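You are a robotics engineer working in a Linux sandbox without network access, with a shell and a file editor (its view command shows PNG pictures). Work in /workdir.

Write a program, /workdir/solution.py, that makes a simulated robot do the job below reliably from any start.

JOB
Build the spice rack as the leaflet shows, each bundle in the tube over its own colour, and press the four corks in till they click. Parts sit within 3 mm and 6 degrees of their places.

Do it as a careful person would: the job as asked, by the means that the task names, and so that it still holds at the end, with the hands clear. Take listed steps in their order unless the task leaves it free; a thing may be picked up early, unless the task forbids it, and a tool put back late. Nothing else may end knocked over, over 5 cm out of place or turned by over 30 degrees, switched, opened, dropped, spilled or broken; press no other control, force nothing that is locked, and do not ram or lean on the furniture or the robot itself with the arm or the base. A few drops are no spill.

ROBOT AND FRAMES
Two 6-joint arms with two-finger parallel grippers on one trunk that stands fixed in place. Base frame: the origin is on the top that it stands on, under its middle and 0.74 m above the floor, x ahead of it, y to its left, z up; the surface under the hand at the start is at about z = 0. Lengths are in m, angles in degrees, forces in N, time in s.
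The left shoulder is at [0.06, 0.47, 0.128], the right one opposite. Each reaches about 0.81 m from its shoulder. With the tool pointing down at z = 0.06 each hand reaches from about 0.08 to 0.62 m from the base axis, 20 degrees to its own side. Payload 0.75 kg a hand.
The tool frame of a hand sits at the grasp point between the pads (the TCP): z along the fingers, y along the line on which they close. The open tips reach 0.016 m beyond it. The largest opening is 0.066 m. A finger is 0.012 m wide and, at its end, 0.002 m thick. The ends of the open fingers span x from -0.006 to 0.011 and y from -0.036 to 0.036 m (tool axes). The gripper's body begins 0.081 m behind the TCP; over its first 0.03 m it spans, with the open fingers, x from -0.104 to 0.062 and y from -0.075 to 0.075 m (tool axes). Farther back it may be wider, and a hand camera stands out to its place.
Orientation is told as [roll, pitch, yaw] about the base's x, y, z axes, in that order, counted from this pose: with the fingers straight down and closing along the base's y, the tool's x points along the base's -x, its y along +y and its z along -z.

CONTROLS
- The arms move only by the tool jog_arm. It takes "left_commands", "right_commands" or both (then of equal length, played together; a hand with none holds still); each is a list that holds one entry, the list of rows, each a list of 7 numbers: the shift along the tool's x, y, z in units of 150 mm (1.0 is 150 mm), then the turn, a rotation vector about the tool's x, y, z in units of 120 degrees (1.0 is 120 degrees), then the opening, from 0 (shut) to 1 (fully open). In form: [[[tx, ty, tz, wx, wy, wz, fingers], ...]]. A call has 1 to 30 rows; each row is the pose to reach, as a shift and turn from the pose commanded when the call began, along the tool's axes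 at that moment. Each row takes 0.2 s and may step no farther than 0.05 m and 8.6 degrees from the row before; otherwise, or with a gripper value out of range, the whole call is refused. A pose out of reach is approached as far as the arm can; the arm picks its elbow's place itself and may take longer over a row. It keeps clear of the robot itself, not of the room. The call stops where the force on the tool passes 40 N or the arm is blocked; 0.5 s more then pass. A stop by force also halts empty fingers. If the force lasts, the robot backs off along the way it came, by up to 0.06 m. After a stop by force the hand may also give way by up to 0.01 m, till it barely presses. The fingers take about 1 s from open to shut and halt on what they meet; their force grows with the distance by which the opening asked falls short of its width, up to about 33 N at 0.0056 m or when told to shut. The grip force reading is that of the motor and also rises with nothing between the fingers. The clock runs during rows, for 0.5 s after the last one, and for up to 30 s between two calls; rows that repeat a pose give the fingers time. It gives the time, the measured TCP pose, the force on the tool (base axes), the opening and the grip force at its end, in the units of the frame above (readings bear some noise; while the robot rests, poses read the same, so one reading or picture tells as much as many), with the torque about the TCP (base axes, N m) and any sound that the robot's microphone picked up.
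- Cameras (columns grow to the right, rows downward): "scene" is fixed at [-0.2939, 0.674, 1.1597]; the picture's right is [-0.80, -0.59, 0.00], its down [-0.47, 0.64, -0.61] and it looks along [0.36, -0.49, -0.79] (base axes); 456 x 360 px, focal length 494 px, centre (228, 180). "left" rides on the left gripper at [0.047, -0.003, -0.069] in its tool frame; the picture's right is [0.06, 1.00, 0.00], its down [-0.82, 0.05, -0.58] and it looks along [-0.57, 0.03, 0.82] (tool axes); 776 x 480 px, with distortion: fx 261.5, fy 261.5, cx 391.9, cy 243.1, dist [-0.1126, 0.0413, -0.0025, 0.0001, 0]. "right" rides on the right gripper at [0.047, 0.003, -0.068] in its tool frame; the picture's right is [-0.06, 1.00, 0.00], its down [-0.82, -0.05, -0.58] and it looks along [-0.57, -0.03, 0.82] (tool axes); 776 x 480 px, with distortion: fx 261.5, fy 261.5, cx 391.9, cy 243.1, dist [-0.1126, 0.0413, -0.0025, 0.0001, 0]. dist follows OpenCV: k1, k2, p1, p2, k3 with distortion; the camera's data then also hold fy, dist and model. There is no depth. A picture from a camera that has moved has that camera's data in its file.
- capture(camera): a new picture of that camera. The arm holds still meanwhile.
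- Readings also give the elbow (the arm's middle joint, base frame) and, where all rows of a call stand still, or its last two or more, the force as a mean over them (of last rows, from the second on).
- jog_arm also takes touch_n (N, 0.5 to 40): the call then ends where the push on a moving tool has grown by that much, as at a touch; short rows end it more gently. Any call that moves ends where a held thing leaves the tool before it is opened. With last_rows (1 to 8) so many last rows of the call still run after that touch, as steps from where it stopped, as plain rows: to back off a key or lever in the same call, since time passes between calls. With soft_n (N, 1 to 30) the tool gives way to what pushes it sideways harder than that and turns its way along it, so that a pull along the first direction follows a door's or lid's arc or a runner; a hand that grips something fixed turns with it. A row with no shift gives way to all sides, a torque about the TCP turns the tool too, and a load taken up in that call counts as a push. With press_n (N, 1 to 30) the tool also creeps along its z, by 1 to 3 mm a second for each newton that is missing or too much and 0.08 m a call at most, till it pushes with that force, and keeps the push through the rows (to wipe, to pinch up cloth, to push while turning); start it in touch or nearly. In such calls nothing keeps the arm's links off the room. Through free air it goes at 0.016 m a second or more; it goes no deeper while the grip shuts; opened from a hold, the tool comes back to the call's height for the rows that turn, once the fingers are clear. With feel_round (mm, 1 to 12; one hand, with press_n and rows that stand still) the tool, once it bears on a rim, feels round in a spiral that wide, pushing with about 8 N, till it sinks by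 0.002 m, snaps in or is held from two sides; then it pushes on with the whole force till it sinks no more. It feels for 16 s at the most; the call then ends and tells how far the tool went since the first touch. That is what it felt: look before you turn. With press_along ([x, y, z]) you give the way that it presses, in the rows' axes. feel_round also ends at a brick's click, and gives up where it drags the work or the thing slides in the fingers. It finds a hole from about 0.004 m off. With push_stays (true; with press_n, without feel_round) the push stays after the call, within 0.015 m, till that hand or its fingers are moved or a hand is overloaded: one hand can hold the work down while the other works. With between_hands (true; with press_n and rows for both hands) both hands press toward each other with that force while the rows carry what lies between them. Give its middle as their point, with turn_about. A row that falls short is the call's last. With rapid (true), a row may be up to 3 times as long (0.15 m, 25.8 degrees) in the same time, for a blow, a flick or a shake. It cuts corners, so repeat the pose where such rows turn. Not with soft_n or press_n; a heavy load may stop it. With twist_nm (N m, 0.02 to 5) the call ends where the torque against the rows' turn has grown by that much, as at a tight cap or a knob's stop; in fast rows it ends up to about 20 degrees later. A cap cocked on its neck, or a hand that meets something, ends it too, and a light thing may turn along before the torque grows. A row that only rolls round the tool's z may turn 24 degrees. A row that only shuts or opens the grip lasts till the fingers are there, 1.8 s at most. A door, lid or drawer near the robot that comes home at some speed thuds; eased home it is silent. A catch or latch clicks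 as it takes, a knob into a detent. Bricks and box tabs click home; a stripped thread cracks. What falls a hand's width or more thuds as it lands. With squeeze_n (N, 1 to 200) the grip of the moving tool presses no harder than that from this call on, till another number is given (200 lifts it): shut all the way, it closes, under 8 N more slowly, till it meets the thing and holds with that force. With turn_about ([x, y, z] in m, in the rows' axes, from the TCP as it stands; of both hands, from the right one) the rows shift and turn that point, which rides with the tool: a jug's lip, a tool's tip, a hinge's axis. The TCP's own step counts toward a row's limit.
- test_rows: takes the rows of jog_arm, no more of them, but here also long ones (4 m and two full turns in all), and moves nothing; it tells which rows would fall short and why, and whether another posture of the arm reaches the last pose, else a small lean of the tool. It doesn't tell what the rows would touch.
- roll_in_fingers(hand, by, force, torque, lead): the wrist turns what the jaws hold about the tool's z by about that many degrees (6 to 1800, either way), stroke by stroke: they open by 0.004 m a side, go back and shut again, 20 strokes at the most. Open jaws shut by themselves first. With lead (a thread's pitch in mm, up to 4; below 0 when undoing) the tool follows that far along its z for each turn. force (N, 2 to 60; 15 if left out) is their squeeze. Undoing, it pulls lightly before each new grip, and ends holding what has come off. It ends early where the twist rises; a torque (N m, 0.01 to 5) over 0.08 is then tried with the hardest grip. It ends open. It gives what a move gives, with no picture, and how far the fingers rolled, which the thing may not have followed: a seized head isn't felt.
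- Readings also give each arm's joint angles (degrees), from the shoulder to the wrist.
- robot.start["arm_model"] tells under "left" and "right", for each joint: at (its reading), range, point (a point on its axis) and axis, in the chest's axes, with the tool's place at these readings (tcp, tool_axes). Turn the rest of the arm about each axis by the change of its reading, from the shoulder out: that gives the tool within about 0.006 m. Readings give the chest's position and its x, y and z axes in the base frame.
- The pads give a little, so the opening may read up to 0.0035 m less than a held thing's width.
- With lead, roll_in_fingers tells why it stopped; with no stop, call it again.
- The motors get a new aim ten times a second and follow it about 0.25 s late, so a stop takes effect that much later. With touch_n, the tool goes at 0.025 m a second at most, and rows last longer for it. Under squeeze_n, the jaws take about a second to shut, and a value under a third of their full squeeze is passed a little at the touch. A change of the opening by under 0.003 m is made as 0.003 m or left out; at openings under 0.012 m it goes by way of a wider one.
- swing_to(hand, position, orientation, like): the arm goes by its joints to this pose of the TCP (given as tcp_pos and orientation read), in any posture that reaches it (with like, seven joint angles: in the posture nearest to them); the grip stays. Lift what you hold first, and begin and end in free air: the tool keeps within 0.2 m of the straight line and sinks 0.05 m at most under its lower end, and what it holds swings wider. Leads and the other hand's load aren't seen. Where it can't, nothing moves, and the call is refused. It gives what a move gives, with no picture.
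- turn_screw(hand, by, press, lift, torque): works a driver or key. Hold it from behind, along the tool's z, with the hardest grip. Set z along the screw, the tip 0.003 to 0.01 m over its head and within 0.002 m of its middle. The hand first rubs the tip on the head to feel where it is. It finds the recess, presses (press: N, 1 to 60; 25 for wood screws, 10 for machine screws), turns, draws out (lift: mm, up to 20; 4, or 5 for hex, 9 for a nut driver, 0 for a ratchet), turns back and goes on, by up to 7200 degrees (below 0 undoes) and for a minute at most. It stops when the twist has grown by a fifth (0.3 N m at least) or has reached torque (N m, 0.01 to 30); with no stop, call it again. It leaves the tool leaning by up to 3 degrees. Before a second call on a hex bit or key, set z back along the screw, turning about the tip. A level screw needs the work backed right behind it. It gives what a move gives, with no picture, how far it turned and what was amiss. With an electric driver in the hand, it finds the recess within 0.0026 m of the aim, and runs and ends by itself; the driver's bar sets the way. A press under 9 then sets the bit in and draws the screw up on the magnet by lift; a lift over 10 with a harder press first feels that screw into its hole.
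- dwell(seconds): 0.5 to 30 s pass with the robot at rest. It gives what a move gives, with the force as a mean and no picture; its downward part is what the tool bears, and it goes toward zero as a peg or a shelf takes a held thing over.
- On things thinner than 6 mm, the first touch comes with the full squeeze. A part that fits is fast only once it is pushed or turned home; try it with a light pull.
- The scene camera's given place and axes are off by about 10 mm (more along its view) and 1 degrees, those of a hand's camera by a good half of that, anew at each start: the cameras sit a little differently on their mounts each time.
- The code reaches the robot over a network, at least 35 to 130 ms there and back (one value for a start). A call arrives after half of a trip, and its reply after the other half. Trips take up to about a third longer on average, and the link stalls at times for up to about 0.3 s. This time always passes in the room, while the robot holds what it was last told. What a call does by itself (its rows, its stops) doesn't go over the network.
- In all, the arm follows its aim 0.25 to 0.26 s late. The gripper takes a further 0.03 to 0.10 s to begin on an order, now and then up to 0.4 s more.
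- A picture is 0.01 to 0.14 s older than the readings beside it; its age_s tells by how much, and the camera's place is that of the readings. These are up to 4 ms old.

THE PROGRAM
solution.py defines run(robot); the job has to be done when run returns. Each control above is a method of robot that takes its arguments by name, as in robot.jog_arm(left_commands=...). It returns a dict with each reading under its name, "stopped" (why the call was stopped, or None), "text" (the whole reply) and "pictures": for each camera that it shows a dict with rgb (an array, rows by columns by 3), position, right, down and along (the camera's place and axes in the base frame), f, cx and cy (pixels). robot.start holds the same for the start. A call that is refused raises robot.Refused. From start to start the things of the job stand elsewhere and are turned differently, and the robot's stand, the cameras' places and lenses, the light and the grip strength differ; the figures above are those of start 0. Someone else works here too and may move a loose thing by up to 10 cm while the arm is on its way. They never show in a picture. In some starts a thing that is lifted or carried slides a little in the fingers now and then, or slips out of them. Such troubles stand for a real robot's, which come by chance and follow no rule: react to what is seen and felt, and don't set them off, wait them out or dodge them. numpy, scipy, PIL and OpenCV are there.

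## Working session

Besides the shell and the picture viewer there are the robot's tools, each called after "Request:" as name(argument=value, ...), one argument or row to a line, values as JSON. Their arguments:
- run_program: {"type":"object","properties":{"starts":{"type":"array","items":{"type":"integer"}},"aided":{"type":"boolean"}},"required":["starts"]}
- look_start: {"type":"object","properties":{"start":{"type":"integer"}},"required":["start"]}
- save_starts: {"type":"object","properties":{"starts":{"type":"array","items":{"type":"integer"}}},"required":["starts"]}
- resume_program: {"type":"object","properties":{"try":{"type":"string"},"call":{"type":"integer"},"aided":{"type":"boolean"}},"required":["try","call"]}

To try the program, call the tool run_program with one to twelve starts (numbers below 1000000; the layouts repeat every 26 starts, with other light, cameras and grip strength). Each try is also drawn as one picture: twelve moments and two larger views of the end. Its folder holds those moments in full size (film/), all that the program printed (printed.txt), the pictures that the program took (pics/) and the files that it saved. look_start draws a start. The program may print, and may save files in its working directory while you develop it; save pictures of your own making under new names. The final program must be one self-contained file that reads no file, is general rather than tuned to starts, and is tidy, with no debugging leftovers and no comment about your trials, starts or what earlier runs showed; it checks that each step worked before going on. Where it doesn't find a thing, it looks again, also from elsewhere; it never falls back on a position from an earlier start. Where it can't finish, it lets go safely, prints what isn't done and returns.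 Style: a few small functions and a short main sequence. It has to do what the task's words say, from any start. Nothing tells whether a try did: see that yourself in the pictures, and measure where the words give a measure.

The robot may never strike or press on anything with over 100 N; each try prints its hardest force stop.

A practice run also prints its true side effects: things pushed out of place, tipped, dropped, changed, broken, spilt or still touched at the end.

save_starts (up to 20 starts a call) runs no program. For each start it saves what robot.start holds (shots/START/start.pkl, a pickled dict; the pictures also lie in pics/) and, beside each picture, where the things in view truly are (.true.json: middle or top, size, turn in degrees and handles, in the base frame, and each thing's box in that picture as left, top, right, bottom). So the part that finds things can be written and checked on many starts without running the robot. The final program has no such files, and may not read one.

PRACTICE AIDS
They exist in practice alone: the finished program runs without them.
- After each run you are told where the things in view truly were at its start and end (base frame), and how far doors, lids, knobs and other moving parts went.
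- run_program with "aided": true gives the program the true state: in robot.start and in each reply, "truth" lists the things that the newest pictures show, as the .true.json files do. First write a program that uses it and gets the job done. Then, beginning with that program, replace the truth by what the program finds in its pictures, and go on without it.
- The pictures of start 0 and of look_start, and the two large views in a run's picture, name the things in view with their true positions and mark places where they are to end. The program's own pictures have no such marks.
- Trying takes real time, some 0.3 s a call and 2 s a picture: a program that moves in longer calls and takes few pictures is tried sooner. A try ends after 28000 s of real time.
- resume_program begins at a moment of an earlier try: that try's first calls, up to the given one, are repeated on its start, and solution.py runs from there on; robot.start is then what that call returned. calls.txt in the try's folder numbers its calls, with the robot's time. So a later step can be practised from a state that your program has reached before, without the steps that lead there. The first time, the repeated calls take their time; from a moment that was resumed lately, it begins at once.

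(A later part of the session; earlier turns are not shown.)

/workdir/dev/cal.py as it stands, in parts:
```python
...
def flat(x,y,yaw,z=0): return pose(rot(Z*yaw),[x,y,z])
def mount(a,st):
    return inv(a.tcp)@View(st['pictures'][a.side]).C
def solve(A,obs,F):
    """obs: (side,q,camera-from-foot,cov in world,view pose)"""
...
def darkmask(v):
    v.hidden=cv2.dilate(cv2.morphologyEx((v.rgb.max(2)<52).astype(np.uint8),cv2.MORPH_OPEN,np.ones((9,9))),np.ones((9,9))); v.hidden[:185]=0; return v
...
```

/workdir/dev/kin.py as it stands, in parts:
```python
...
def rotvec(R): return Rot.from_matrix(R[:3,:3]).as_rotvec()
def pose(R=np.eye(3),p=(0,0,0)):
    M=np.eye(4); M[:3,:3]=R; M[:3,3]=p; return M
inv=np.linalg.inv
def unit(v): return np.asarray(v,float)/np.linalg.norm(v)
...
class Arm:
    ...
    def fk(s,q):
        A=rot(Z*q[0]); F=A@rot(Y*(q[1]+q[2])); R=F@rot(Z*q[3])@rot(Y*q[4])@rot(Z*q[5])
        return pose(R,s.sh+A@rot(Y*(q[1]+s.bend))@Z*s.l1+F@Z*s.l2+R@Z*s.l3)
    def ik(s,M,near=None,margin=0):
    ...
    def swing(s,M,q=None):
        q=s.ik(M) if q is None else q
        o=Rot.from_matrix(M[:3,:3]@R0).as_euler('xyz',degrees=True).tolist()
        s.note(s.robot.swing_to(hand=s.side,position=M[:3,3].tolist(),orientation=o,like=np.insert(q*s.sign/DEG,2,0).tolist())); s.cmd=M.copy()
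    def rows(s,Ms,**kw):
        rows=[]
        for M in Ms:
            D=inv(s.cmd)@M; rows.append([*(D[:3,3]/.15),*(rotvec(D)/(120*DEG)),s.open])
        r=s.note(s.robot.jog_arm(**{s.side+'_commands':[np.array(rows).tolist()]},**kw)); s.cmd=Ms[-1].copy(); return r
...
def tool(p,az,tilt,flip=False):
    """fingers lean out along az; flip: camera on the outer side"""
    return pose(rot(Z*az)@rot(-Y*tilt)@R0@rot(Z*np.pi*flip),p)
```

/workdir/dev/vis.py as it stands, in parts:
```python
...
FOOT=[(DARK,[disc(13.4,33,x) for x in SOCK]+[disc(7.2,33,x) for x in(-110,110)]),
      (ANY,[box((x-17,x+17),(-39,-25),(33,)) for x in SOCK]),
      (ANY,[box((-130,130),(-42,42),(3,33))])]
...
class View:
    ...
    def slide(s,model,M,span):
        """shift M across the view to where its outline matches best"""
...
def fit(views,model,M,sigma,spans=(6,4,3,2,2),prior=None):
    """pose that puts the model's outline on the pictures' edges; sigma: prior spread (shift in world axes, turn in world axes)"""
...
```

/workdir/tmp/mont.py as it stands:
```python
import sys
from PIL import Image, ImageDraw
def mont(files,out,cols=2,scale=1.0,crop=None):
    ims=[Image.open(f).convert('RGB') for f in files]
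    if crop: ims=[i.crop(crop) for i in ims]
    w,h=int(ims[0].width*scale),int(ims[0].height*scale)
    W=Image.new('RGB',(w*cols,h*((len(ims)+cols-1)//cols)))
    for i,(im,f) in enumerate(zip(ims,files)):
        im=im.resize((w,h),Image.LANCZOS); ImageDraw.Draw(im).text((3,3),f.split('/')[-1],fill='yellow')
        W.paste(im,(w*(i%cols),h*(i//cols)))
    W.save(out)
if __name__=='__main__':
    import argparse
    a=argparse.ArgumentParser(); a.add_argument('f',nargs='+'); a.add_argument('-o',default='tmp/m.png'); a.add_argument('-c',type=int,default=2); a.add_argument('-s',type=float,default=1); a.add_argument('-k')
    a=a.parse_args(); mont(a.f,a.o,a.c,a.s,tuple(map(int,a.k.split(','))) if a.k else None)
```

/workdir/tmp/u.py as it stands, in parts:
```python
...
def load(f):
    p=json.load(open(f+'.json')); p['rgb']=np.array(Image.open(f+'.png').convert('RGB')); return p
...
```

View /workdir/tmp/m.png

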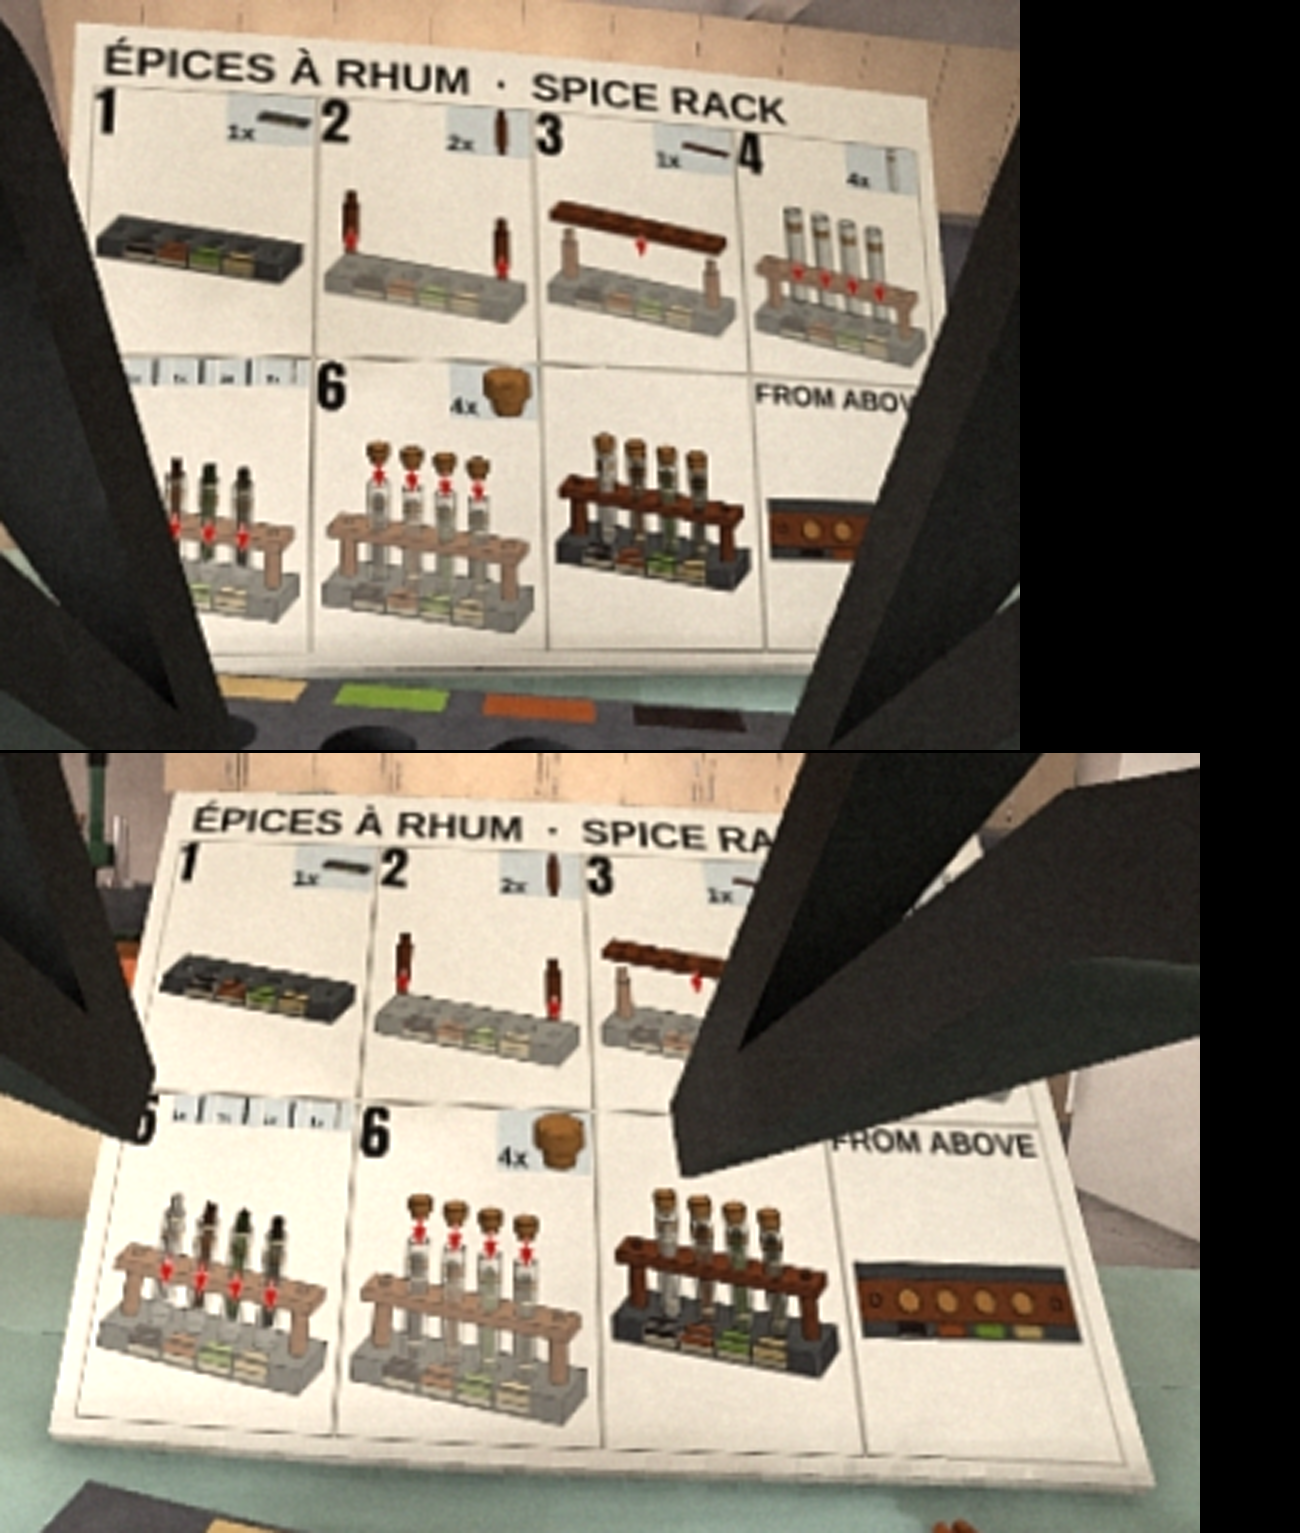

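View /workdir/tmp/m2.png

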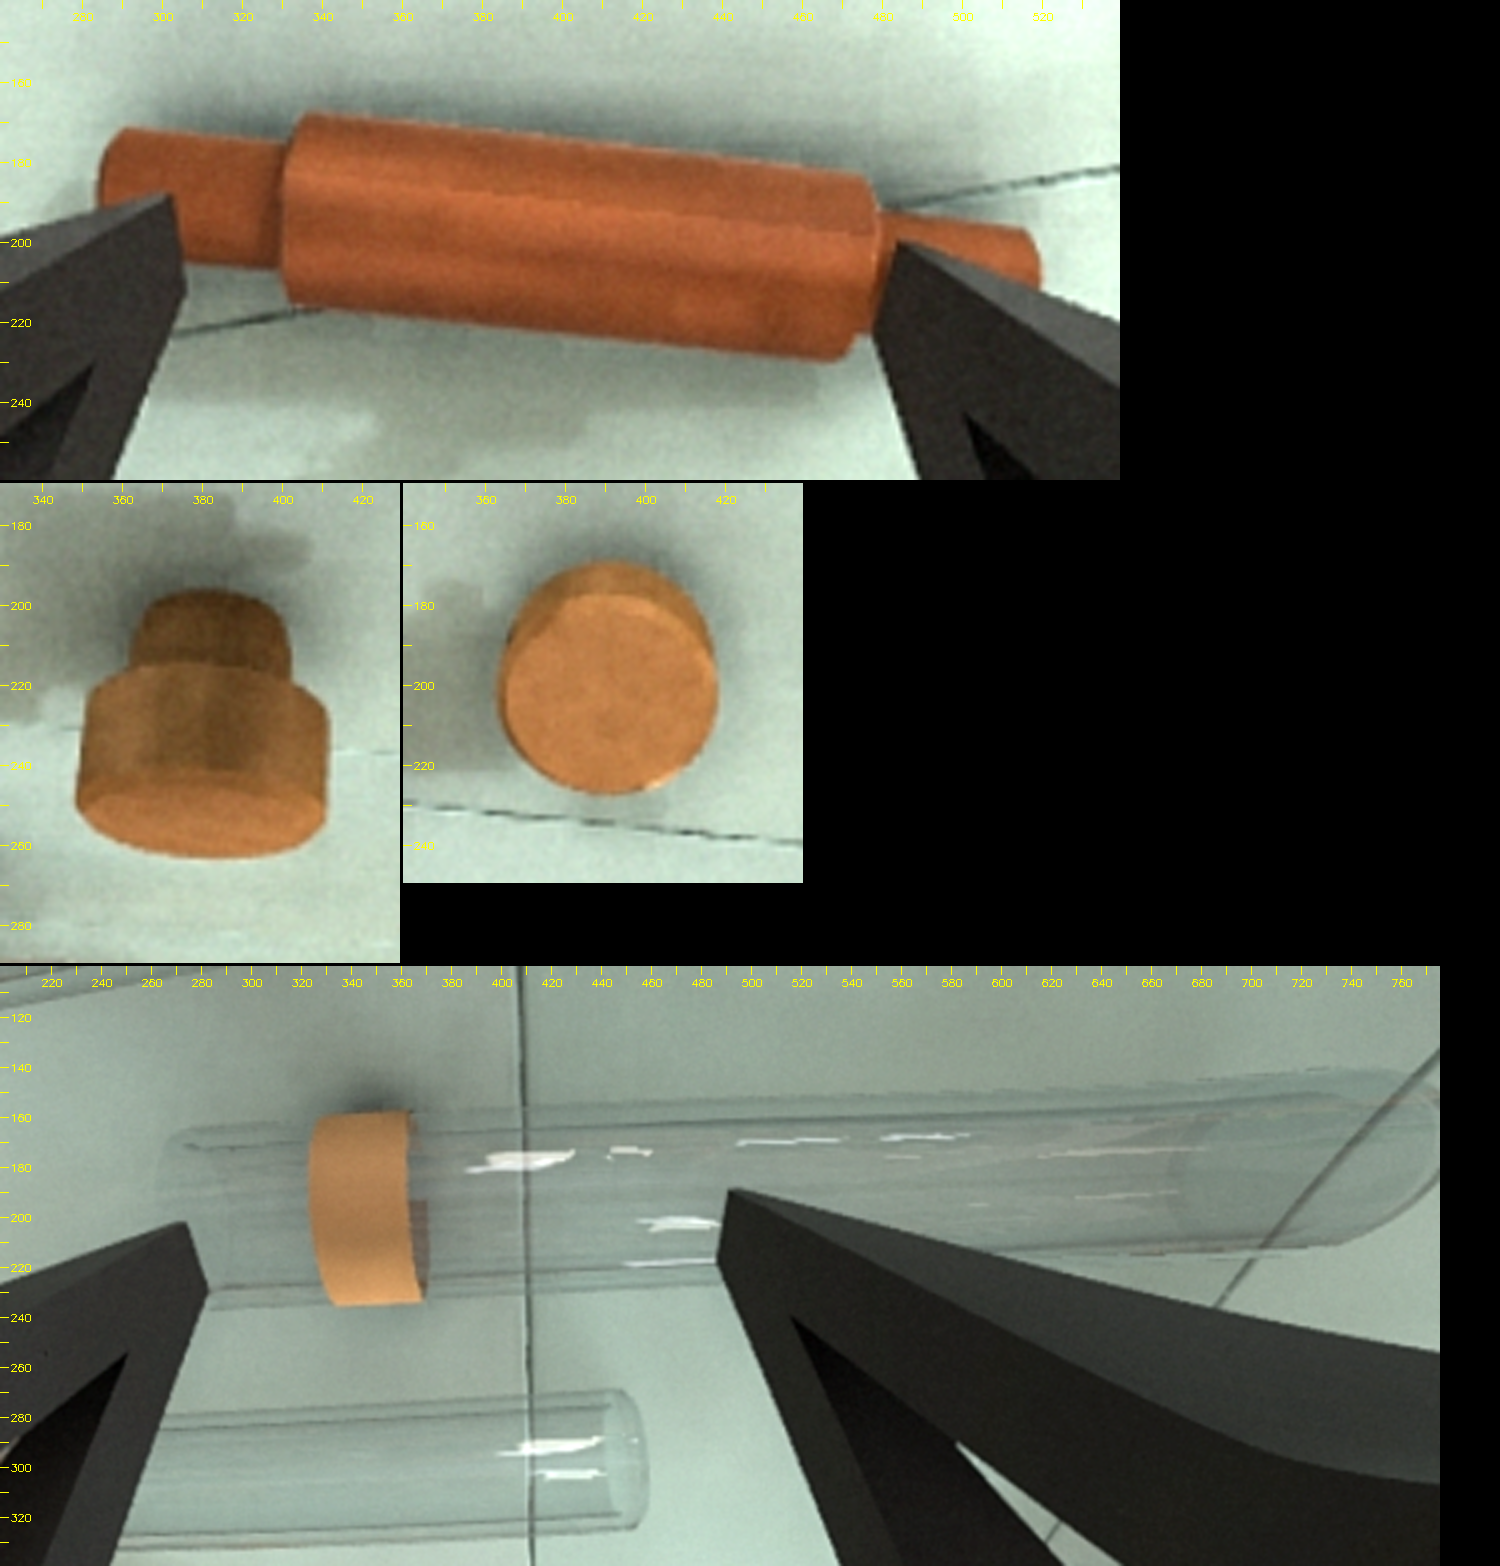

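```bash
cd /workdir; cat > solution.py <<'E'
import sys,pickle; sys.path.insert(0,'/workdir/dev')
from kin import *
np.set_printoptions(precision=2,suppress=True,linewidth=170)
def run(robot):
    L,a=Arm(robot,'left'),Arm(robot,'right'); LOG=[]
    L.swing(tool([.25,.38,.25],0,0))
    for M in (tool([.33,0,.26],35*DEG,55*DEG,True),tool([.3,-.1,.1],30*DEG,50*DEG,True)):
        a.swing(M); aim=a.ik(M)
        for j in range(6):
            for d in [1.5,1.5,.1,.1,.1,.1,.1,.1,-.2,-.2,-.2,-.2,-.4,-.4,-.4,-.4,-.4,-.4,-.05,-.05,-.05,-.05]:
                aim[j]+=d*DEG; a.rows([a.fk(aim)]); LOG.append((j,d,aim/DEG,a.ik(a.tcp)/DEG,a.r['time_s'],a.r['right_force']))
    pickle.dump(LOG,open('log.pkl','wb')); print(a.r['text'])
E
python - <<'E'
import json
for s in range(26):
    print([ (t['centre'][2],t['foot_top_z'],t['size']) for t in json.load(open(f'/workdir/shots/{s}/pics/000_left.true.json'))['things'] if 'foot' in t['name']],end=' ') if s%6==0 else 0
E
python tmp/mont.py shots/{0,1,2,3,4,5,6,7,8,9,10,11,13,17,18,21,22,23,24,25}/pics/000_scene.png -c 5 -s 0.68 -o tmp/m.png
```

```text
[(0.017, [0.0, 0.033], [0.26, 0.084, 0.033])] [(0.017, [0.0, 0.033], [0.26, 0.084, 0.033])] [(0.017, [0.0, 0.033], [0.26, 0.084, 0.033])] [(0.017, [0.0, 0.033], [0.26, 0.084, 0.033])] [(0.017, [0.0, 0.033], [0.26, 0.084, 0.033])] 
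```

Request:
run_program(
  starts=[3],
  aided=true,
)

```text
start 3: the program ran to its end; ended at 211 s after 267 calls; force stops 0; side effects: none; picture: runs/010_start3/film.png
truly, at the start (base frame, m): basalt foot middle [0.31, 0.018, 0.017], turned -108.0 degrees; rack post middle [0.298, 0.305, 0.011], turned 0.0 degrees; rack post middle [0.275, -0.362, 0.011], turned -91.0 degrees; rack rail middle [0.209, 0.329, 0.008], turned -93.0 degrees; spice tube middle [0.265, -0.28, 0.013], turned 90.0 degrees; spice tube middle [0.265, -0.24, 0.013], turned 90.0 degrees; spice tube middle [0.201, -0.174, 0.013], turned 83.0 degrees; spice tube middle [0.469, -0.279, 0.013], turned 98.0 degrees; vanilla bundle middle [0.249, -0.325, 0.008], turned 88.0 degrees; cinnamon bundle middle [0.421, -0.173, 0.008], turned 102.0 degrees; lemongrass bundle middle [0.435, -0.23, 0.008], turned 90.0 degrees; vetiver bundle middle [0.418, -0.335, 0.008], turned 84.0 degrees; tube cork middle [0.396, -0.433, 0.013], turned 91.0 degrees; tube cork middle [0.543, -0.347, 0.013], turned 114.0 degrees; tube cork middle [0.381, 0.214, 0.013], turned 44.0 degrees; tube cork middle [0.448, -0.078, 0.013], turned 174.0 degrees
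truly, at the end (base frame, m): basalt foot middle [0.31, 0.018, 0.017], turned -108.0 degrees; rack post middle [0.298, 0.305, 0.011], turned 0.0 degrees; rack post middle [0.275, -0.362, 0.011], turned -91.0 degrees; rack rail middle [0.209, 0.329, 0.008], turned -93.0 degrees; spice tube middle [0.265, -0.28, 0.013], turned 90.0 degrees; spice tube middle [0.265, -0.24, 0.013], turned 90.0 degrees; spice tube middle [0.201, -0.174, 0.013], turned 83.0 degrees; spice tube middle [0.469, -0.279, 0.013], turned 98.0 degrees; vanilla bundle middle [0.249, -0.325, 0.008], turned 88.0 degrees; cinnamon bundle middle [0.421, -0.173, 0.008], turned 102.0 degrees; lemongrass bundle middle [0.435, -0.23, 0.008], turned 90.0 degrees; vetiver bundle middle [0.418, -0.335, 0.008], turned 84.0 degrees; tube cork middle [0.396, -0.433, 0.013], turned 91.0 degrees; tube cork middle [0.543, -0.347, 0.013], turned 114.0 degrees; tube cork middle [0.381, 0.214, 0.013], turned 44.0 degrees; tube cork middle [0.448, -0.078, 0.013], turned 174.0 degrees
time_s: 211.2
left_tcp_pos: [0.2498, 0.3805, 0.2472]
left_orientation: [0.3, 0.6, 0.0]
left_force: [0.9, -0.5, 0.7]
left_wrist_torque: [0.0, -0.01, 0.0]
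left_width: 0.066
left_grasp_force: 0.2
left_joint angles: [25.3, -27.7, 0.0, 112.8, 0.0, 95.6, 25.2]
left_elbow: [-0.0178, 0.5068, 0.4211]
right_tcp_pos: [0.2985, -0.1009, 0.0897]
right_orientation: [0.8, 49.1, -149.7]
right_force: [0.2, 1.9, 1.2]
right_wrist_torque: [-0.07, -0.01, -0.16]
right_width: 0.066
right_grasp_force: 0.1
right_joint angles: [70.1, 5.9, 0.0, 125.8, -77.6, 30.4, -75.4]
right_elbow: [0.091, -0.385, 0.42]
right joints allow a turn about the tool's z of: [250.0, -100.0]
chest position: [-0.0001, 0.0, 0.128]
chest axes: [[1.0, 0.0, 0.0], [0.0, 1.0, 0.0], [0.0, 0.0, 1.0]]
```

View /workdir/tmp/m.png

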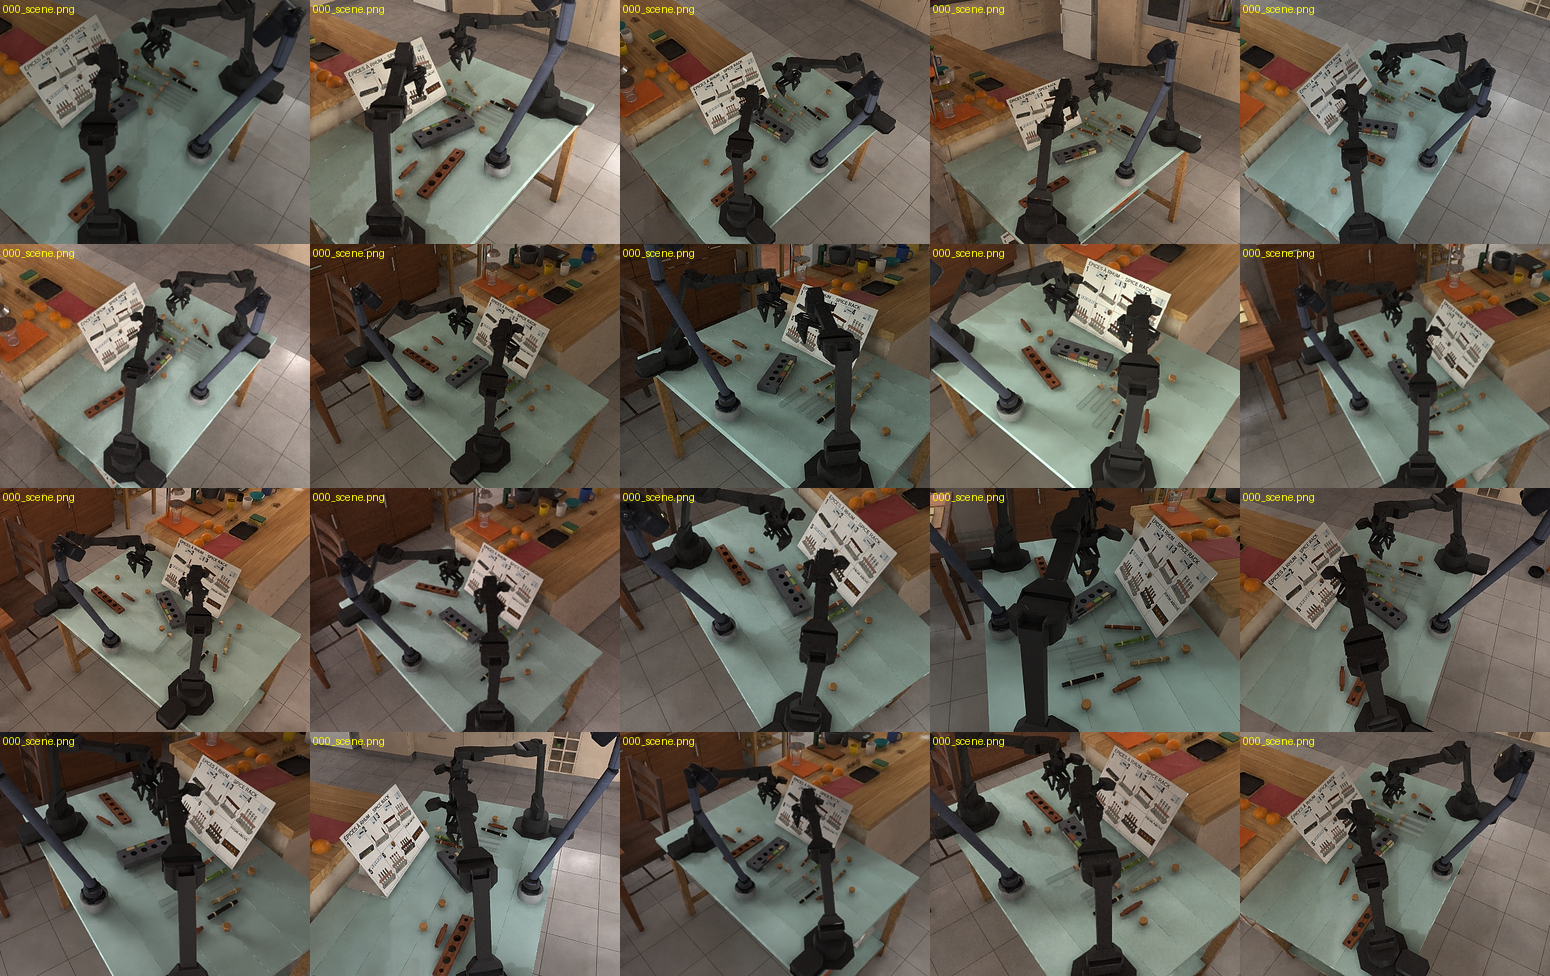

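```bash
cd /workdir; python - <<'E'
import pickle,numpy as np
np.set_printoptions(precision=2,suppress=True,linewidth=220)
L=pickle.load(open('runs/010_start3/log.pkl','rb'))
for b in range(12):
    S=L[b*22:(b+1)*22]; j=S[0][0]
    print(j,'lag',np.array([s[2][j]-s[3][j] for s in S]))
    print('  dq ',np.r_[0,np.diff([s[3][j] for s in S])])
    Q=np.array([s[3] for s in S]); print('   others sd of step',np.diff(Q,axis=0)[2:].std(0))
E
```

```text
0 lag [ 0.02  0.04 -0.02  0.07  0.08  0.17  0.19  0.29  0.08  0.05 -0.12 -0.21 -0.22 -0.1   0.01 -0.05 -0.13 -0.03  0.    0.03  0.01  0.01]
  dq  [ 0.    1.48  0.16  0.    0.09  0.01  0.08  0.    0.   -0.16 -0.03 -0.11 -0.39 -0.52 -0.51 -0.34 -0.33 -0.5  -0.08 -0.08 -0.03 -0.05]
   others sd of step [0.2  0.03 0.04 0.14 0.15 0.24]
1 lag [-0.2  -0.27 -0.4  -0.42 -0.32 -0.35 -0.39 -0.42 -0.68 -0.84 -1.08 -1.29 -1.67 -2.04 -2.3  -2.34 -2.2  -2.3  -2.33 -2.36 -2.37 -2.22]
  dq  [ 0.    1.56  0.23  0.12 -0.01  0.13  0.15  0.13  0.05 -0.03  0.04  0.01 -0.02 -0.02 -0.14 -0.36 -0.54 -0.3  -0.02 -0.02 -0.04 -0.2 ]
   others sd of step [0.04 0.18 0.06 0.26 0.11 0.3 ]
2 lag [ 0.07 -0.58 -0.61 -0.44 -0.43 -0.39 -0.35 -0.32 -0.52 -0.68 -0.78 -0.88 -0.67 -0.93 -0.84 -1.07 -0.82 -1.19 -1.2  -0.9  -0.87 -0.57]
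  dq  [ 0.    2.15  0.13 -0.08  0.1   0.05  0.06  0.07 -0.   -0.04 -0.1  -0.1  -0.62 -0.14 -0.48 -0.17 -0.66 -0.03 -0.04 -0.35 -0.08 -0.35]
   others sd of step [0.04 0.04 0.22 0.15 0.1  0.18]
3 lag [ 0.26 -0.07 -0.03  0.22  0.18  0.12  0.19  0.31  0.12 -0.1  -0.17 -0.2  -0.4  -0.39 -0.6  -0.62 -0.82 -0.7  -0.85 -0.5  -0.57 -0.56]
  dq  [ 0.    1.83  0.06 -0.16  0.15  0.16  0.03 -0.03 -0.    0.01 -0.13 -0.16 -0.2  -0.42 -0.19 -0.38 -0.2  -0.52  0.09 -0.4   0.03 -0.06]
   others sd of step [0.02 0.02 0.06 0.19 0.12 0.18]
4 lag [ 0.09  0.47  0.47  0.62  0.63  0.66  0.71  0.32 -0.14 -0.03 -0.26 -0.46 -0.5  -0.13 -0.57 -0.14 -0.45 -0.37 -0.42 -0.49 -0.51 -0.59]
  dq  [ 0.    1.12  0.1  -0.05  0.09  0.07  0.05  0.49  0.26 -0.31  0.03 -0.   -0.35 -0.77  0.04 -0.83 -0.08 -0.49  0.01  0.02 -0.03  0.03]
   others sd of step [0.04 0.04 0.06 0.18 0.32 0.25]
5 lag [ 0.09  0.94  0.98 -0.13 -0.05  0.03  0.11  0.21  0.01 -0.2  -0.19 -0.41 -0.51 -0.61 -0.6  -0.23 -0.   -0.31 -0.3  -0.31 -0.32 -0.15]
  dq  [ 0.    0.65  0.06  1.21  0.02  0.02  0.02  0.    0.    0.02 -0.22  0.02 -0.3  -0.3  -0.41 -0.77 -0.63 -0.09 -0.06 -0.04 -0.04 -0.22]
   others sd of step [0.01 0.02 0.03 0.12 0.05 0.38]
0 lag [ 0.19  0.16 -0.08  0.04 -0.03 -0.07 -0.22 -0.06 -0.27 -0.22 -0.14 -0.24 -0.33 -0.35 -0.5  -0.29 -0.1  -0.2  -0.04 -0.03 -0.12 -0.15]
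  dq  [ 0.    1.53  0.33 -0.01  0.17  0.14  0.25 -0.06  0.01 -0.25 -0.28 -0.1  -0.32 -0.37 -0.26 -0.61 -0.59 -0.3  -0.21 -0.06  0.05 -0.02]
   others sd of step [0.23 0.03 0.05 0.35 0.08 0.33]
1 lag [-0.11 -0.14 -0.3  -0.23 -0.16 -0.11 -0.2  -0.27 -0.45 -0.67 -0.88 -1.08 -1.44 -1.84 -1.97 -2.13 -2.19 -1.98 -1.96 -1.91 -1.94 -1.98]
  dq  [ 0.    1.53  0.26  0.03  0.02  0.05  0.19  0.17 -0.03  0.02  0.02 -0.   -0.04  0.   -0.27 -0.24 -0.33 -0.62 -0.06 -0.11 -0.01 -0.01]
   others sd of step [0.03 0.18 0.04 0.28 0.07 0.31]
2 lag [ 0.05  0.01 -0.41 -0.35 -0.22 -0.16 -0.14 -0.04 -0.34 -0.45 -0.49 -0.62 -0.68 -0.68 -0.83 -0.31 -0.62 -0.49 -0.47 -0.41 -0.43 -0.4 ]
  dq  [ 0.    1.54  0.52  0.04 -0.02  0.03  0.08  0.    0.09 -0.09 -0.16 -0.07 -0.34 -0.4  -0.25 -0.92 -0.09 -0.53 -0.07 -0.11 -0.03 -0.08]
   others sd of step [0.05 0.03 0.24 0.51 0.08 0.52]
3 lag [ 0.92 -0.37 -0.26 -0.25 -0.03  0.03  0.13  0.28  0.23  0.17  0.32  0.3  -0.3  -0.41 -0.48 -0.53 -0.16 -0.03 -0.11 -0.16 -0.21 -0.26]
  dq  [ 0.    2.79 -0.01  0.09 -0.11  0.03  0.   -0.05 -0.16 -0.13 -0.36 -0.17  0.2  -0.29 -0.33 -0.34 -0.77 -0.53  0.03  0.    0.    0.  ]
   others sd of step [0.05 0.02 0.02 0.23 0.13 0.27]
4 lag [ 0.38  0.24  0.35  0.46  0.15  0.24  0.46 -0.06 -0.22 -0.31 -0.15 -0.29 -0.65 -0.53 -0.68 -0.38 -0.46 -0.56 -0.16 -0.22 -0.28 -0.33]
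  dq  [ 0.    1.64 -0.01 -0.01  0.41  0.01 -0.12  0.62 -0.04 -0.11 -0.36 -0.06 -0.04 -0.52 -0.26 -0.7  -0.32 -0.31 -0.45  0.01  0.01 -0.  ]
   others sd of step [0.05 0.03 0.04 0.39 0.3  0.46]
5 lag [ 0.56 -0.15 -0.11  0.04  0.14  0.26  0.42 -0.06 -0.26 -0.22 -0.43 -0.68  0.25  0.3   0.45  0.25  0.32  0.35  0.35 -0.53 -0.82 -0.86]
  dq  [ 0.    2.21  0.06 -0.05  0.   -0.02 -0.06  0.58  0.   -0.24  0.01  0.05 -1.33 -0.44 -0.55 -0.2  -0.47 -0.44 -0.05  0.83  0.24 -0.01]
   others sd of step [0.02 0.02 0.03 0.35 0.06 0.44]
```

```bash
cd /workdir; cat > solution.py <<'E'
import sys,pickle; sys.path.insert(0,'/workdir/dev')
from kin import *
np.set_printoptions(precision=2,suppress=True,linewidth=170)
def run(robot):
    L,a=Arm(robot,'left'),Arm(robot,'right')
    L.swing(tool([.25,.38,.25],0,0))
    M=tool([.33,0,.3],35*DEG,55*DEG,True); tip=inv(M)@[.33,0,.16,1]
    for step,n,hold,kw in [(0,1,0,{}),(.05,1,0,{}),(.2,1,0,{}),(.5,1,0,{}),(1,1,0,{}),(2,1,0,{}),(4,1,0,{}),(1,5,0,{}),(4,10,0,{}),(4,20,0,{}),(1,1,4,{}),(4,1,4,{}),(1,1,0,dict(touch_n=30)),(4,1,0,dict(touch_n=30))]:
        a.swing(M); a.rows([pose(p=-Z*.03)@a.cmd]); D=[]; t=a.r['time_s']
        for i in range(14):
            T=a.tcp; Ms=[pose(p=-Z*step*1e-3*(k+1)/n)@a.cmd for k in range(n)]
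            a.rows(Ms+Ms[-1:]*hold,**kw); D.append(np.r_[(a.tcp-T)[:3,3]*1e3,rotvec(a.tcp@inv(T))/DEG,((a.tcp-T)@tip)[:2]*1e3])
        D=np.array(D); print(step,n,hold,kw,'mean',D.mean(0)[:3],'sd',D.std(0),'max tip',abs(D[:,6:]).max(),round((a.r['time_s']-t)/14,2))
E
```

```text
(no output)
```

Request:
run_program(
  starts=[3],
  aided=true,
)

```text
start 3: the program ran to its end; ended at 290 s after 225 calls; force stops 0; side effects: none; picture: runs/011_start3/film.png
truly, at the start (base frame, m): basalt foot middle [0.31, 0.018, 0.017], turned -108.0 degrees; rack post middle [0.298, 0.305, 0.011], turned 0.0 degrees; rack post middle [0.275, -0.362, 0.011], turned -91.0 degrees; rack rail middle [0.209, 0.329, 0.008], turned -93.0 degrees; spice tube middle [0.265, -0.28, 0.013], turned 90.0 degrees; spice tube middle [0.265, -0.24, 0.013], turned 90.0 degrees; spice tube middle [0.201, -0.174, 0.013], turned 83.0 degrees; spice tube middle [0.469, -0.279, 0.013], turned 98.0 degrees; vanilla bundle middle [0.249, -0.325, 0.008], turned 88.0 degrees; cinnamon bundle middle [0.421, -0.173, 0.008], turned 102.0 degrees; lemongrass bundle middle [0.435, -0.23, 0.008], turned 90.0 degrees; vetiver bundle middle [0.418, -0.335, 0.008], turned 84.0 degrees; tube cork middle [0.396, -0.433, 0.013], turned 91.0 degrees; tube cork middle [0.543, -0.347, 0.013], turned 114.0 degrees; tube cork middle [0.381, 0.214, 0.013], turned 44.0 degrees; tube cork middle [0.448, -0.078, 0.013], turned 174.0 degrees
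truly, at the end (base frame, m): basalt foot middle [0.31, 0.018, 0.017], turned -108.0 degrees; rack post middle [0.298, 0.305, 0.011], turned 0.0 degrees; rack post middle [0.275, -0.362, 0.011], turned -91.0 degrees; rack rail middle [0.209, 0.329, 0.008], turned -93.0 degrees; spice tube middle [0.265, -0.28, 0.013], turned 90.0 degrees; spice tube middle [0.265, -0.24, 0.013], turned 90.0 degrees; spice tube middle [0.201, -0.174, 0.013], turned 83.0 degrees; spice tube middle [0.469, -0.279, 0.013], turned 98.0 degrees; vanilla bundle middle [0.249, -0.325, 0.008], turned 88.0 degrees; cinnamon bundle middle [0.421, -0.173, 0.008], turned 102.0 degrees; lemongrass bundle middle [0.435, -0.23, 0.008], turned 90.0 degrees; vetiver bundle middle [0.418, -0.335, 0.008], turned 84.0 degrees; tube cork middle [0.396, -0.433, 0.013], turned 91.0 degrees; tube cork middle [0.381, 0.214, 0.013], turned 44.0 degrees; tube cork middle [0.448, -0.078, 0.013], turned 174.0 degrees; spice rack leaflet middle [0.618, -0.019, 0.133], turned -90.0 degrees
0 1 0 {} mean [-0.04  0.04 -0.36] sd [0.08 0.14 0.65 0.02 0.07 0.08 0.14 0.14] max tip 0.45164112329279776 0.76
0.05 1 0 {} mean [-0.04 -0.01 -0.27] sd [0.07 0.12 0.27 0.03 0.03 0.06 0.12 0.13] max tip 0.3151155234657343 0.76
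0.2 1 0 {} mean [-0.04 -0.01 -0.5 ] sd [0.11 0.2  0.6  0.07 0.06 0.08 0.23 0.37] max tip 0.7938066460712722 0.76
0.5 1 0 {} mean [ 0.04  0.04 -0.24] sd [0.17 0.16 0.35 0.04 0.05 0.06 0.22 0.21] max tip 0.5993955128824949 0.76
1 1 0 {} mean [-0.05 -0.02 -0.98] sd [0.19 0.31 0.62 0.06 0.03 0.08 0.23 0.35] max tip 0.8000000000000002 0.77
2 1 0 {} mean [-0.04 -0.06 -1.5 ] sd [0.25 0.27 0.68 0.08 0.05 0.11 0.34 0.43] max tip 1.1318034864953725 0.76
4 1 0 {} mean [ 0.01 -0.17 -3.5 ] sd [0.25 0.48 1.14 0.11 0.06 0.07 0.3  0.64] max tip 1.1291627050976194 0.77
1 5 0 {} mean [-0.03 -0.15 -0.64] sd [0.26 0.42 0.96 0.15 0.07 0.08 0.41 0.77] max tip 1.687664686548805 1.56
4 10 0 {} mean [-0.04 -0.23 -3.12] sd [0.25 0.38 1.02 0.12 0.05 0.1  0.3  0.61] max tip 1.197937540603153 2.56
4 20 0 {} mean [-0.06 -0.26 -2.95] sd [0.35 0.46 1.21 0.11 0.09 0.09 0.48 0.59] max tip 1.2570403041315912 4.58
1 1 4 {} mean [-0.07 -0.11 -0.63] sd [0.22 0.27 0.77 0.06 0.08 0.06 0.34 0.36] max tip 0.8668429702866395 1.56
4 1 4 {} mean [-0.15 -0.21 -3.21] sd [0.45 0.41 0.82 0.1  0.08 0.08 0.55 0.5 ] max tip 1.0594641854541302 1.56
1 1 0 {'touch_n': 30} mean [ 0.   -0.04 -0.57] sd [0.22 0.26 0.8  0.08 0.04 0.07 0.27 0.43] max tip 0.8260464587818649 0.76
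4 1 0 {'touch_n': 30} mean [-0.1  -0.21 -3.45] sd [0.29 0.71 1.65 0.15 0.05 0.07 0.34 1.  ] max tip 1.997636921921361 0.76
```

```bash
cd /workdir; cat runs/011_start3/printed.txt
```

```text
0 1 0 {} mean [-0.04  0.04 -0.36] sd [0.08 0.14 0.65 0.02 0.07 0.08 0.14 0.14] max tip 0.45164112329279776 0.76
0.05 1 0 {} mean [-0.04 -0.01 -0.27] sd [0.07 0.12 0.27 0.03 0.03 0.06 0.12 0.13] max tip 0.3151155234657343 0.76
0.2 1 0 {} mean [-0.04 -0.01 -0.5 ] sd [0.11 0.2  0.6  0.07 0.06 0.08 0.23 0.37] max tip 0.7938066460712722 0.76
0.5 1 0 {} mean [ 0.04  0.04 -0.24] sd [0.17 0.16 0.35 0.04 0.05 0.06 0.22 0.21] max tip 0.5993955128824949 0.76
1 1 0 {} mean [-0.05 -0.02 -0.98] sd [0.19 0.31 0.62 0.06 0.03 0.08 0.23 0.35] max tip 0.8000000000000002 0.77
2 1 0 {} mean [-0.04 -0.06 -1.5 ] sd [0.25 0.27 0.68 0.08 0.05 0.11 0.34 0.43] max tip 1.1318034864953725 0.76
4 1 0 {} mean [ 0.01 -0.17 -3.5 ] sd [0.25 0.48 1.14 0.11 0.06 0.07 0.3  0.64] max tip 1.1291627050976194 0.77
1 5 0 {} mean [-0.03 -0.15 -0.64] sd [0.26 0.42 0.96 0.15 0.07 0.08 0.41 0.77] max tip 1.687664686548805 1.56
4 10 0 {} mean [-0.04 -0.23 -3.12] sd [0.25 0.38 1.02 0.12 0.05 0.1  0.3  0.61] max tip 1.197937540603153 2.56
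4 20 0 {} mean [-0.06 -0.26 -2.95] sd [0.35 0.46 1.21 0.11 0.09 0.09 0.48 0.59] max tip 1.2570403041315912 4.58
1 1 4 {} mean [-0.07 -0.11 -0.63] sd [0.22 0.27 0.77 0.06 0.08 0.06 0.34 0.36] max tip 0.8668429702866395 1.56
4 1 4 {} mean [-0.15 -0.21 -3.21] sd [0.45 0.41 0.82 0.1  0.08 0.08 0.55 0.5 ] max tip 1.0594641854541302 1.56
1 1 0 {'touch_n': 30} mean [ 0.   -0.04 -0.57] sd [0.22 0.26 0.8  0.08 0.04 0.07 0.27 0.43] max tip 0.8260464587818649 0.76
4 1 0 {'touch_n': 30} mean [-0.1  -0.21 -3.45] sd [0.29 0.71 1.65 0.15 0.05 0.07 0.34 1.  ] max tip 1.997636921921361 0.76
```

```bash
cd /workdir; cat > dev/probe.py <<'E'
from cal import *
import pickle
def tfoot(r,F=None):
    for t in r['truth']:
        if 'foot' in t['name']: return flat(*t['centre'][:2],t['yaw']*DEG)
    return F
def calib(robot,A):
    F0=tfoot(robot.start)
    for h,a in A.items(): a.H0=a.H=mount(a,robot.start); a.off=np.zeros(6)
    for h,a in A.items(): a.swing(tool([.25,a.sh[1]*.8,.25],0,0))
    while True:
        F=F0; obs=[]; moved=False
        for h,a in A.items():
            c=F[:3,3]; az0=np.arctan2(*(c-a.sh)[1::-1]); s=np.sign(az0)
            for daz,tilt,flip,dist in [(0,10,0,.24),(-35,25,0,.18),(35,25,0,.18),(0,40,0,.18),(-80,10,0,.2),(-100,10,1,.22),(-50,50,1,.18),(-20,25,1,.2)]:
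                M=tool([0,0,0],az0+s*daz*DEG,tilt*DEG,flip); d=M[:3,:3]@rot(-Y*14*DEG)@Z
                M[:3,3]=c+[0,0,.033]-d*dist-M[:3,:3]@[.047,0,-.069]
                q=a.ik(M,np.zeros(6),.1)
                if q is None or M[2,3]<.09 or M[0,3]>.42: continue
                try: a.swing(M,q)
                except robot.Refused as e: continue
                q=a.ik(a.tcp); r=a.snap(); v=darkmask(View(r['pictures'][h],a.fk(q+a.off)@a.H))
                if abs(tfoot(r,F0)-F0).max()>.003: F0=tfoot(r); moved=True; break
                M,sc,cov=max((fit([v],FOOT,v.slide(FOOT,pose(p=unit(F[:3,3]-v.C[:3,3])*k)@F,36),[.02]*3+[.07]*3,(10,8,6,4,3,2,2)) for k in(-.015,0,.015)),key=lambda t:t[1])
                if sc>.7: obs.append((h,q,M,cov,v.C)); F,res=solve(A,obs,F)
            a.swing(tool([.25,a.sh[1]*.8,.25],0,0))
            if moved: break
        if not moved: break
    print(len(obs),'res',round(abs(res).max(),1),'foot err',np.round((F-F0)[:2,3]*1000,1))
    return F
E
cat > solution.py <<'E'
import sys,pickle; sys.path.insert(0,'/workdir/dev')
from probe import *
np.set_printoptions(precision=2,suppress=True,linewidth=170)
def run(robot):
    LOG=[]; A={h:Arm(robot,h) for h in ('left','right')}; L,R=A.values()
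    F=calib(robot,A); TR={}
    def true(a): return a.fk(a.ik(a.tcp)+a.off)
    def snap(a,tag):
        r=a.snap(); LOG.append(dict(tag=tag,side=a.side,pic=r['pictures'][a.side],C=true(a)@a.H,T={h:true(b) for h,b in A.items()},w={h:b.r[h+'_width'] for h,b in A.items()},truth=r['truth']))
    def go(a,M):
        q=a.ik(M,np.zeros(6))
        if q is None: return False
        try: a.swing(a.fk(q-a.off),q-a.off)
        except robot.Refused as e: return False
        return True
    def look(a,c,az,tilt,dist,tag,flip=0,off=14):
        M=tool([0,0,0],az*DEG,tilt*DEG,flip); d=M[:3,:3]@rot(-Y*off*DEG)@Z
        M[:3,3]=np.array(c)-d*dist-M[:3,:3]@[.047,0,-.069]
        if go(a,M): snap(a,tag)
    def park(a): go(a,tool([.25,a.sh[1]*.8,.25],0,0))
    for a in (L,R):
        s=np.sign(a.sh[1])
        for x,y in ((.2,.38),(.2,.12),(.37,.12),(.34,.35),(.48,.32)):
            if go(a,tool([x,s*y,.22],0,0)): snap(a,'survey')
        park(a)
    hull=abs(F[:2,3]-[.31,.018]).max()<.005
    if hull:
        c=np.array([.25,.0,.16])
        for k,(az,tilt,roll) in enumerate([(60,90,0),(60,90,45),(60,90,90),(60,90,135),(60,90,-45),(60,90,-90),(60,50,0),(60,50,90)]):
            if k==0: look(L,c+[-.02,-.035,0],-30,15,.24,'bg')
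            if go(R,tool(c,az*DEG,(tilt-.5)*DEG)@pose(rot(Z*roll*DEG))): snap(L,'grip')
        park(R)
        for w in (1,.7,.4,.2):
            for a in(L,R):
                a.open=w; a.rows([a.cmd]); snap(a,'own')
        for a in(L,R): a.open=1; a.rows([a.cmd])
    look(L,[.55,.05,.1],-10,30,.36,'leaf',off=25); look(L,[.55,.15,.1],-60,10,.3,'leaf',off=25); park(L)
    for a in (L,R):
      for t in robot.start['truth']:
        c=np.array(t['centre']); n=t['name']
        if (c[1]>.05)!=(a is L) or 'foot' in n or 'leaf' in n: continue
        if 'post' in n and hull:
            for az,tilt in((0,0),(80,0),(-70 if a is L else 40,20)): look(a,c,az,tilt,.15,n)
        elif 'cork' in n and hull and c[1]>.2:
            for az,tilt in((0,0),(-20,30),(-70,30)): look(a,c,az,tilt,.125,n,off=25)
        else: look(a,c,-45*np.sign(a.sh[1]),0,.21,n)
      park(a)
    pickle.dump((robot.start,F,{h:(a.off,a.H,a.H0) for h,a in A.items()},LOG),open('log.pkl','wb'))
E
```

```text
(no output)
```

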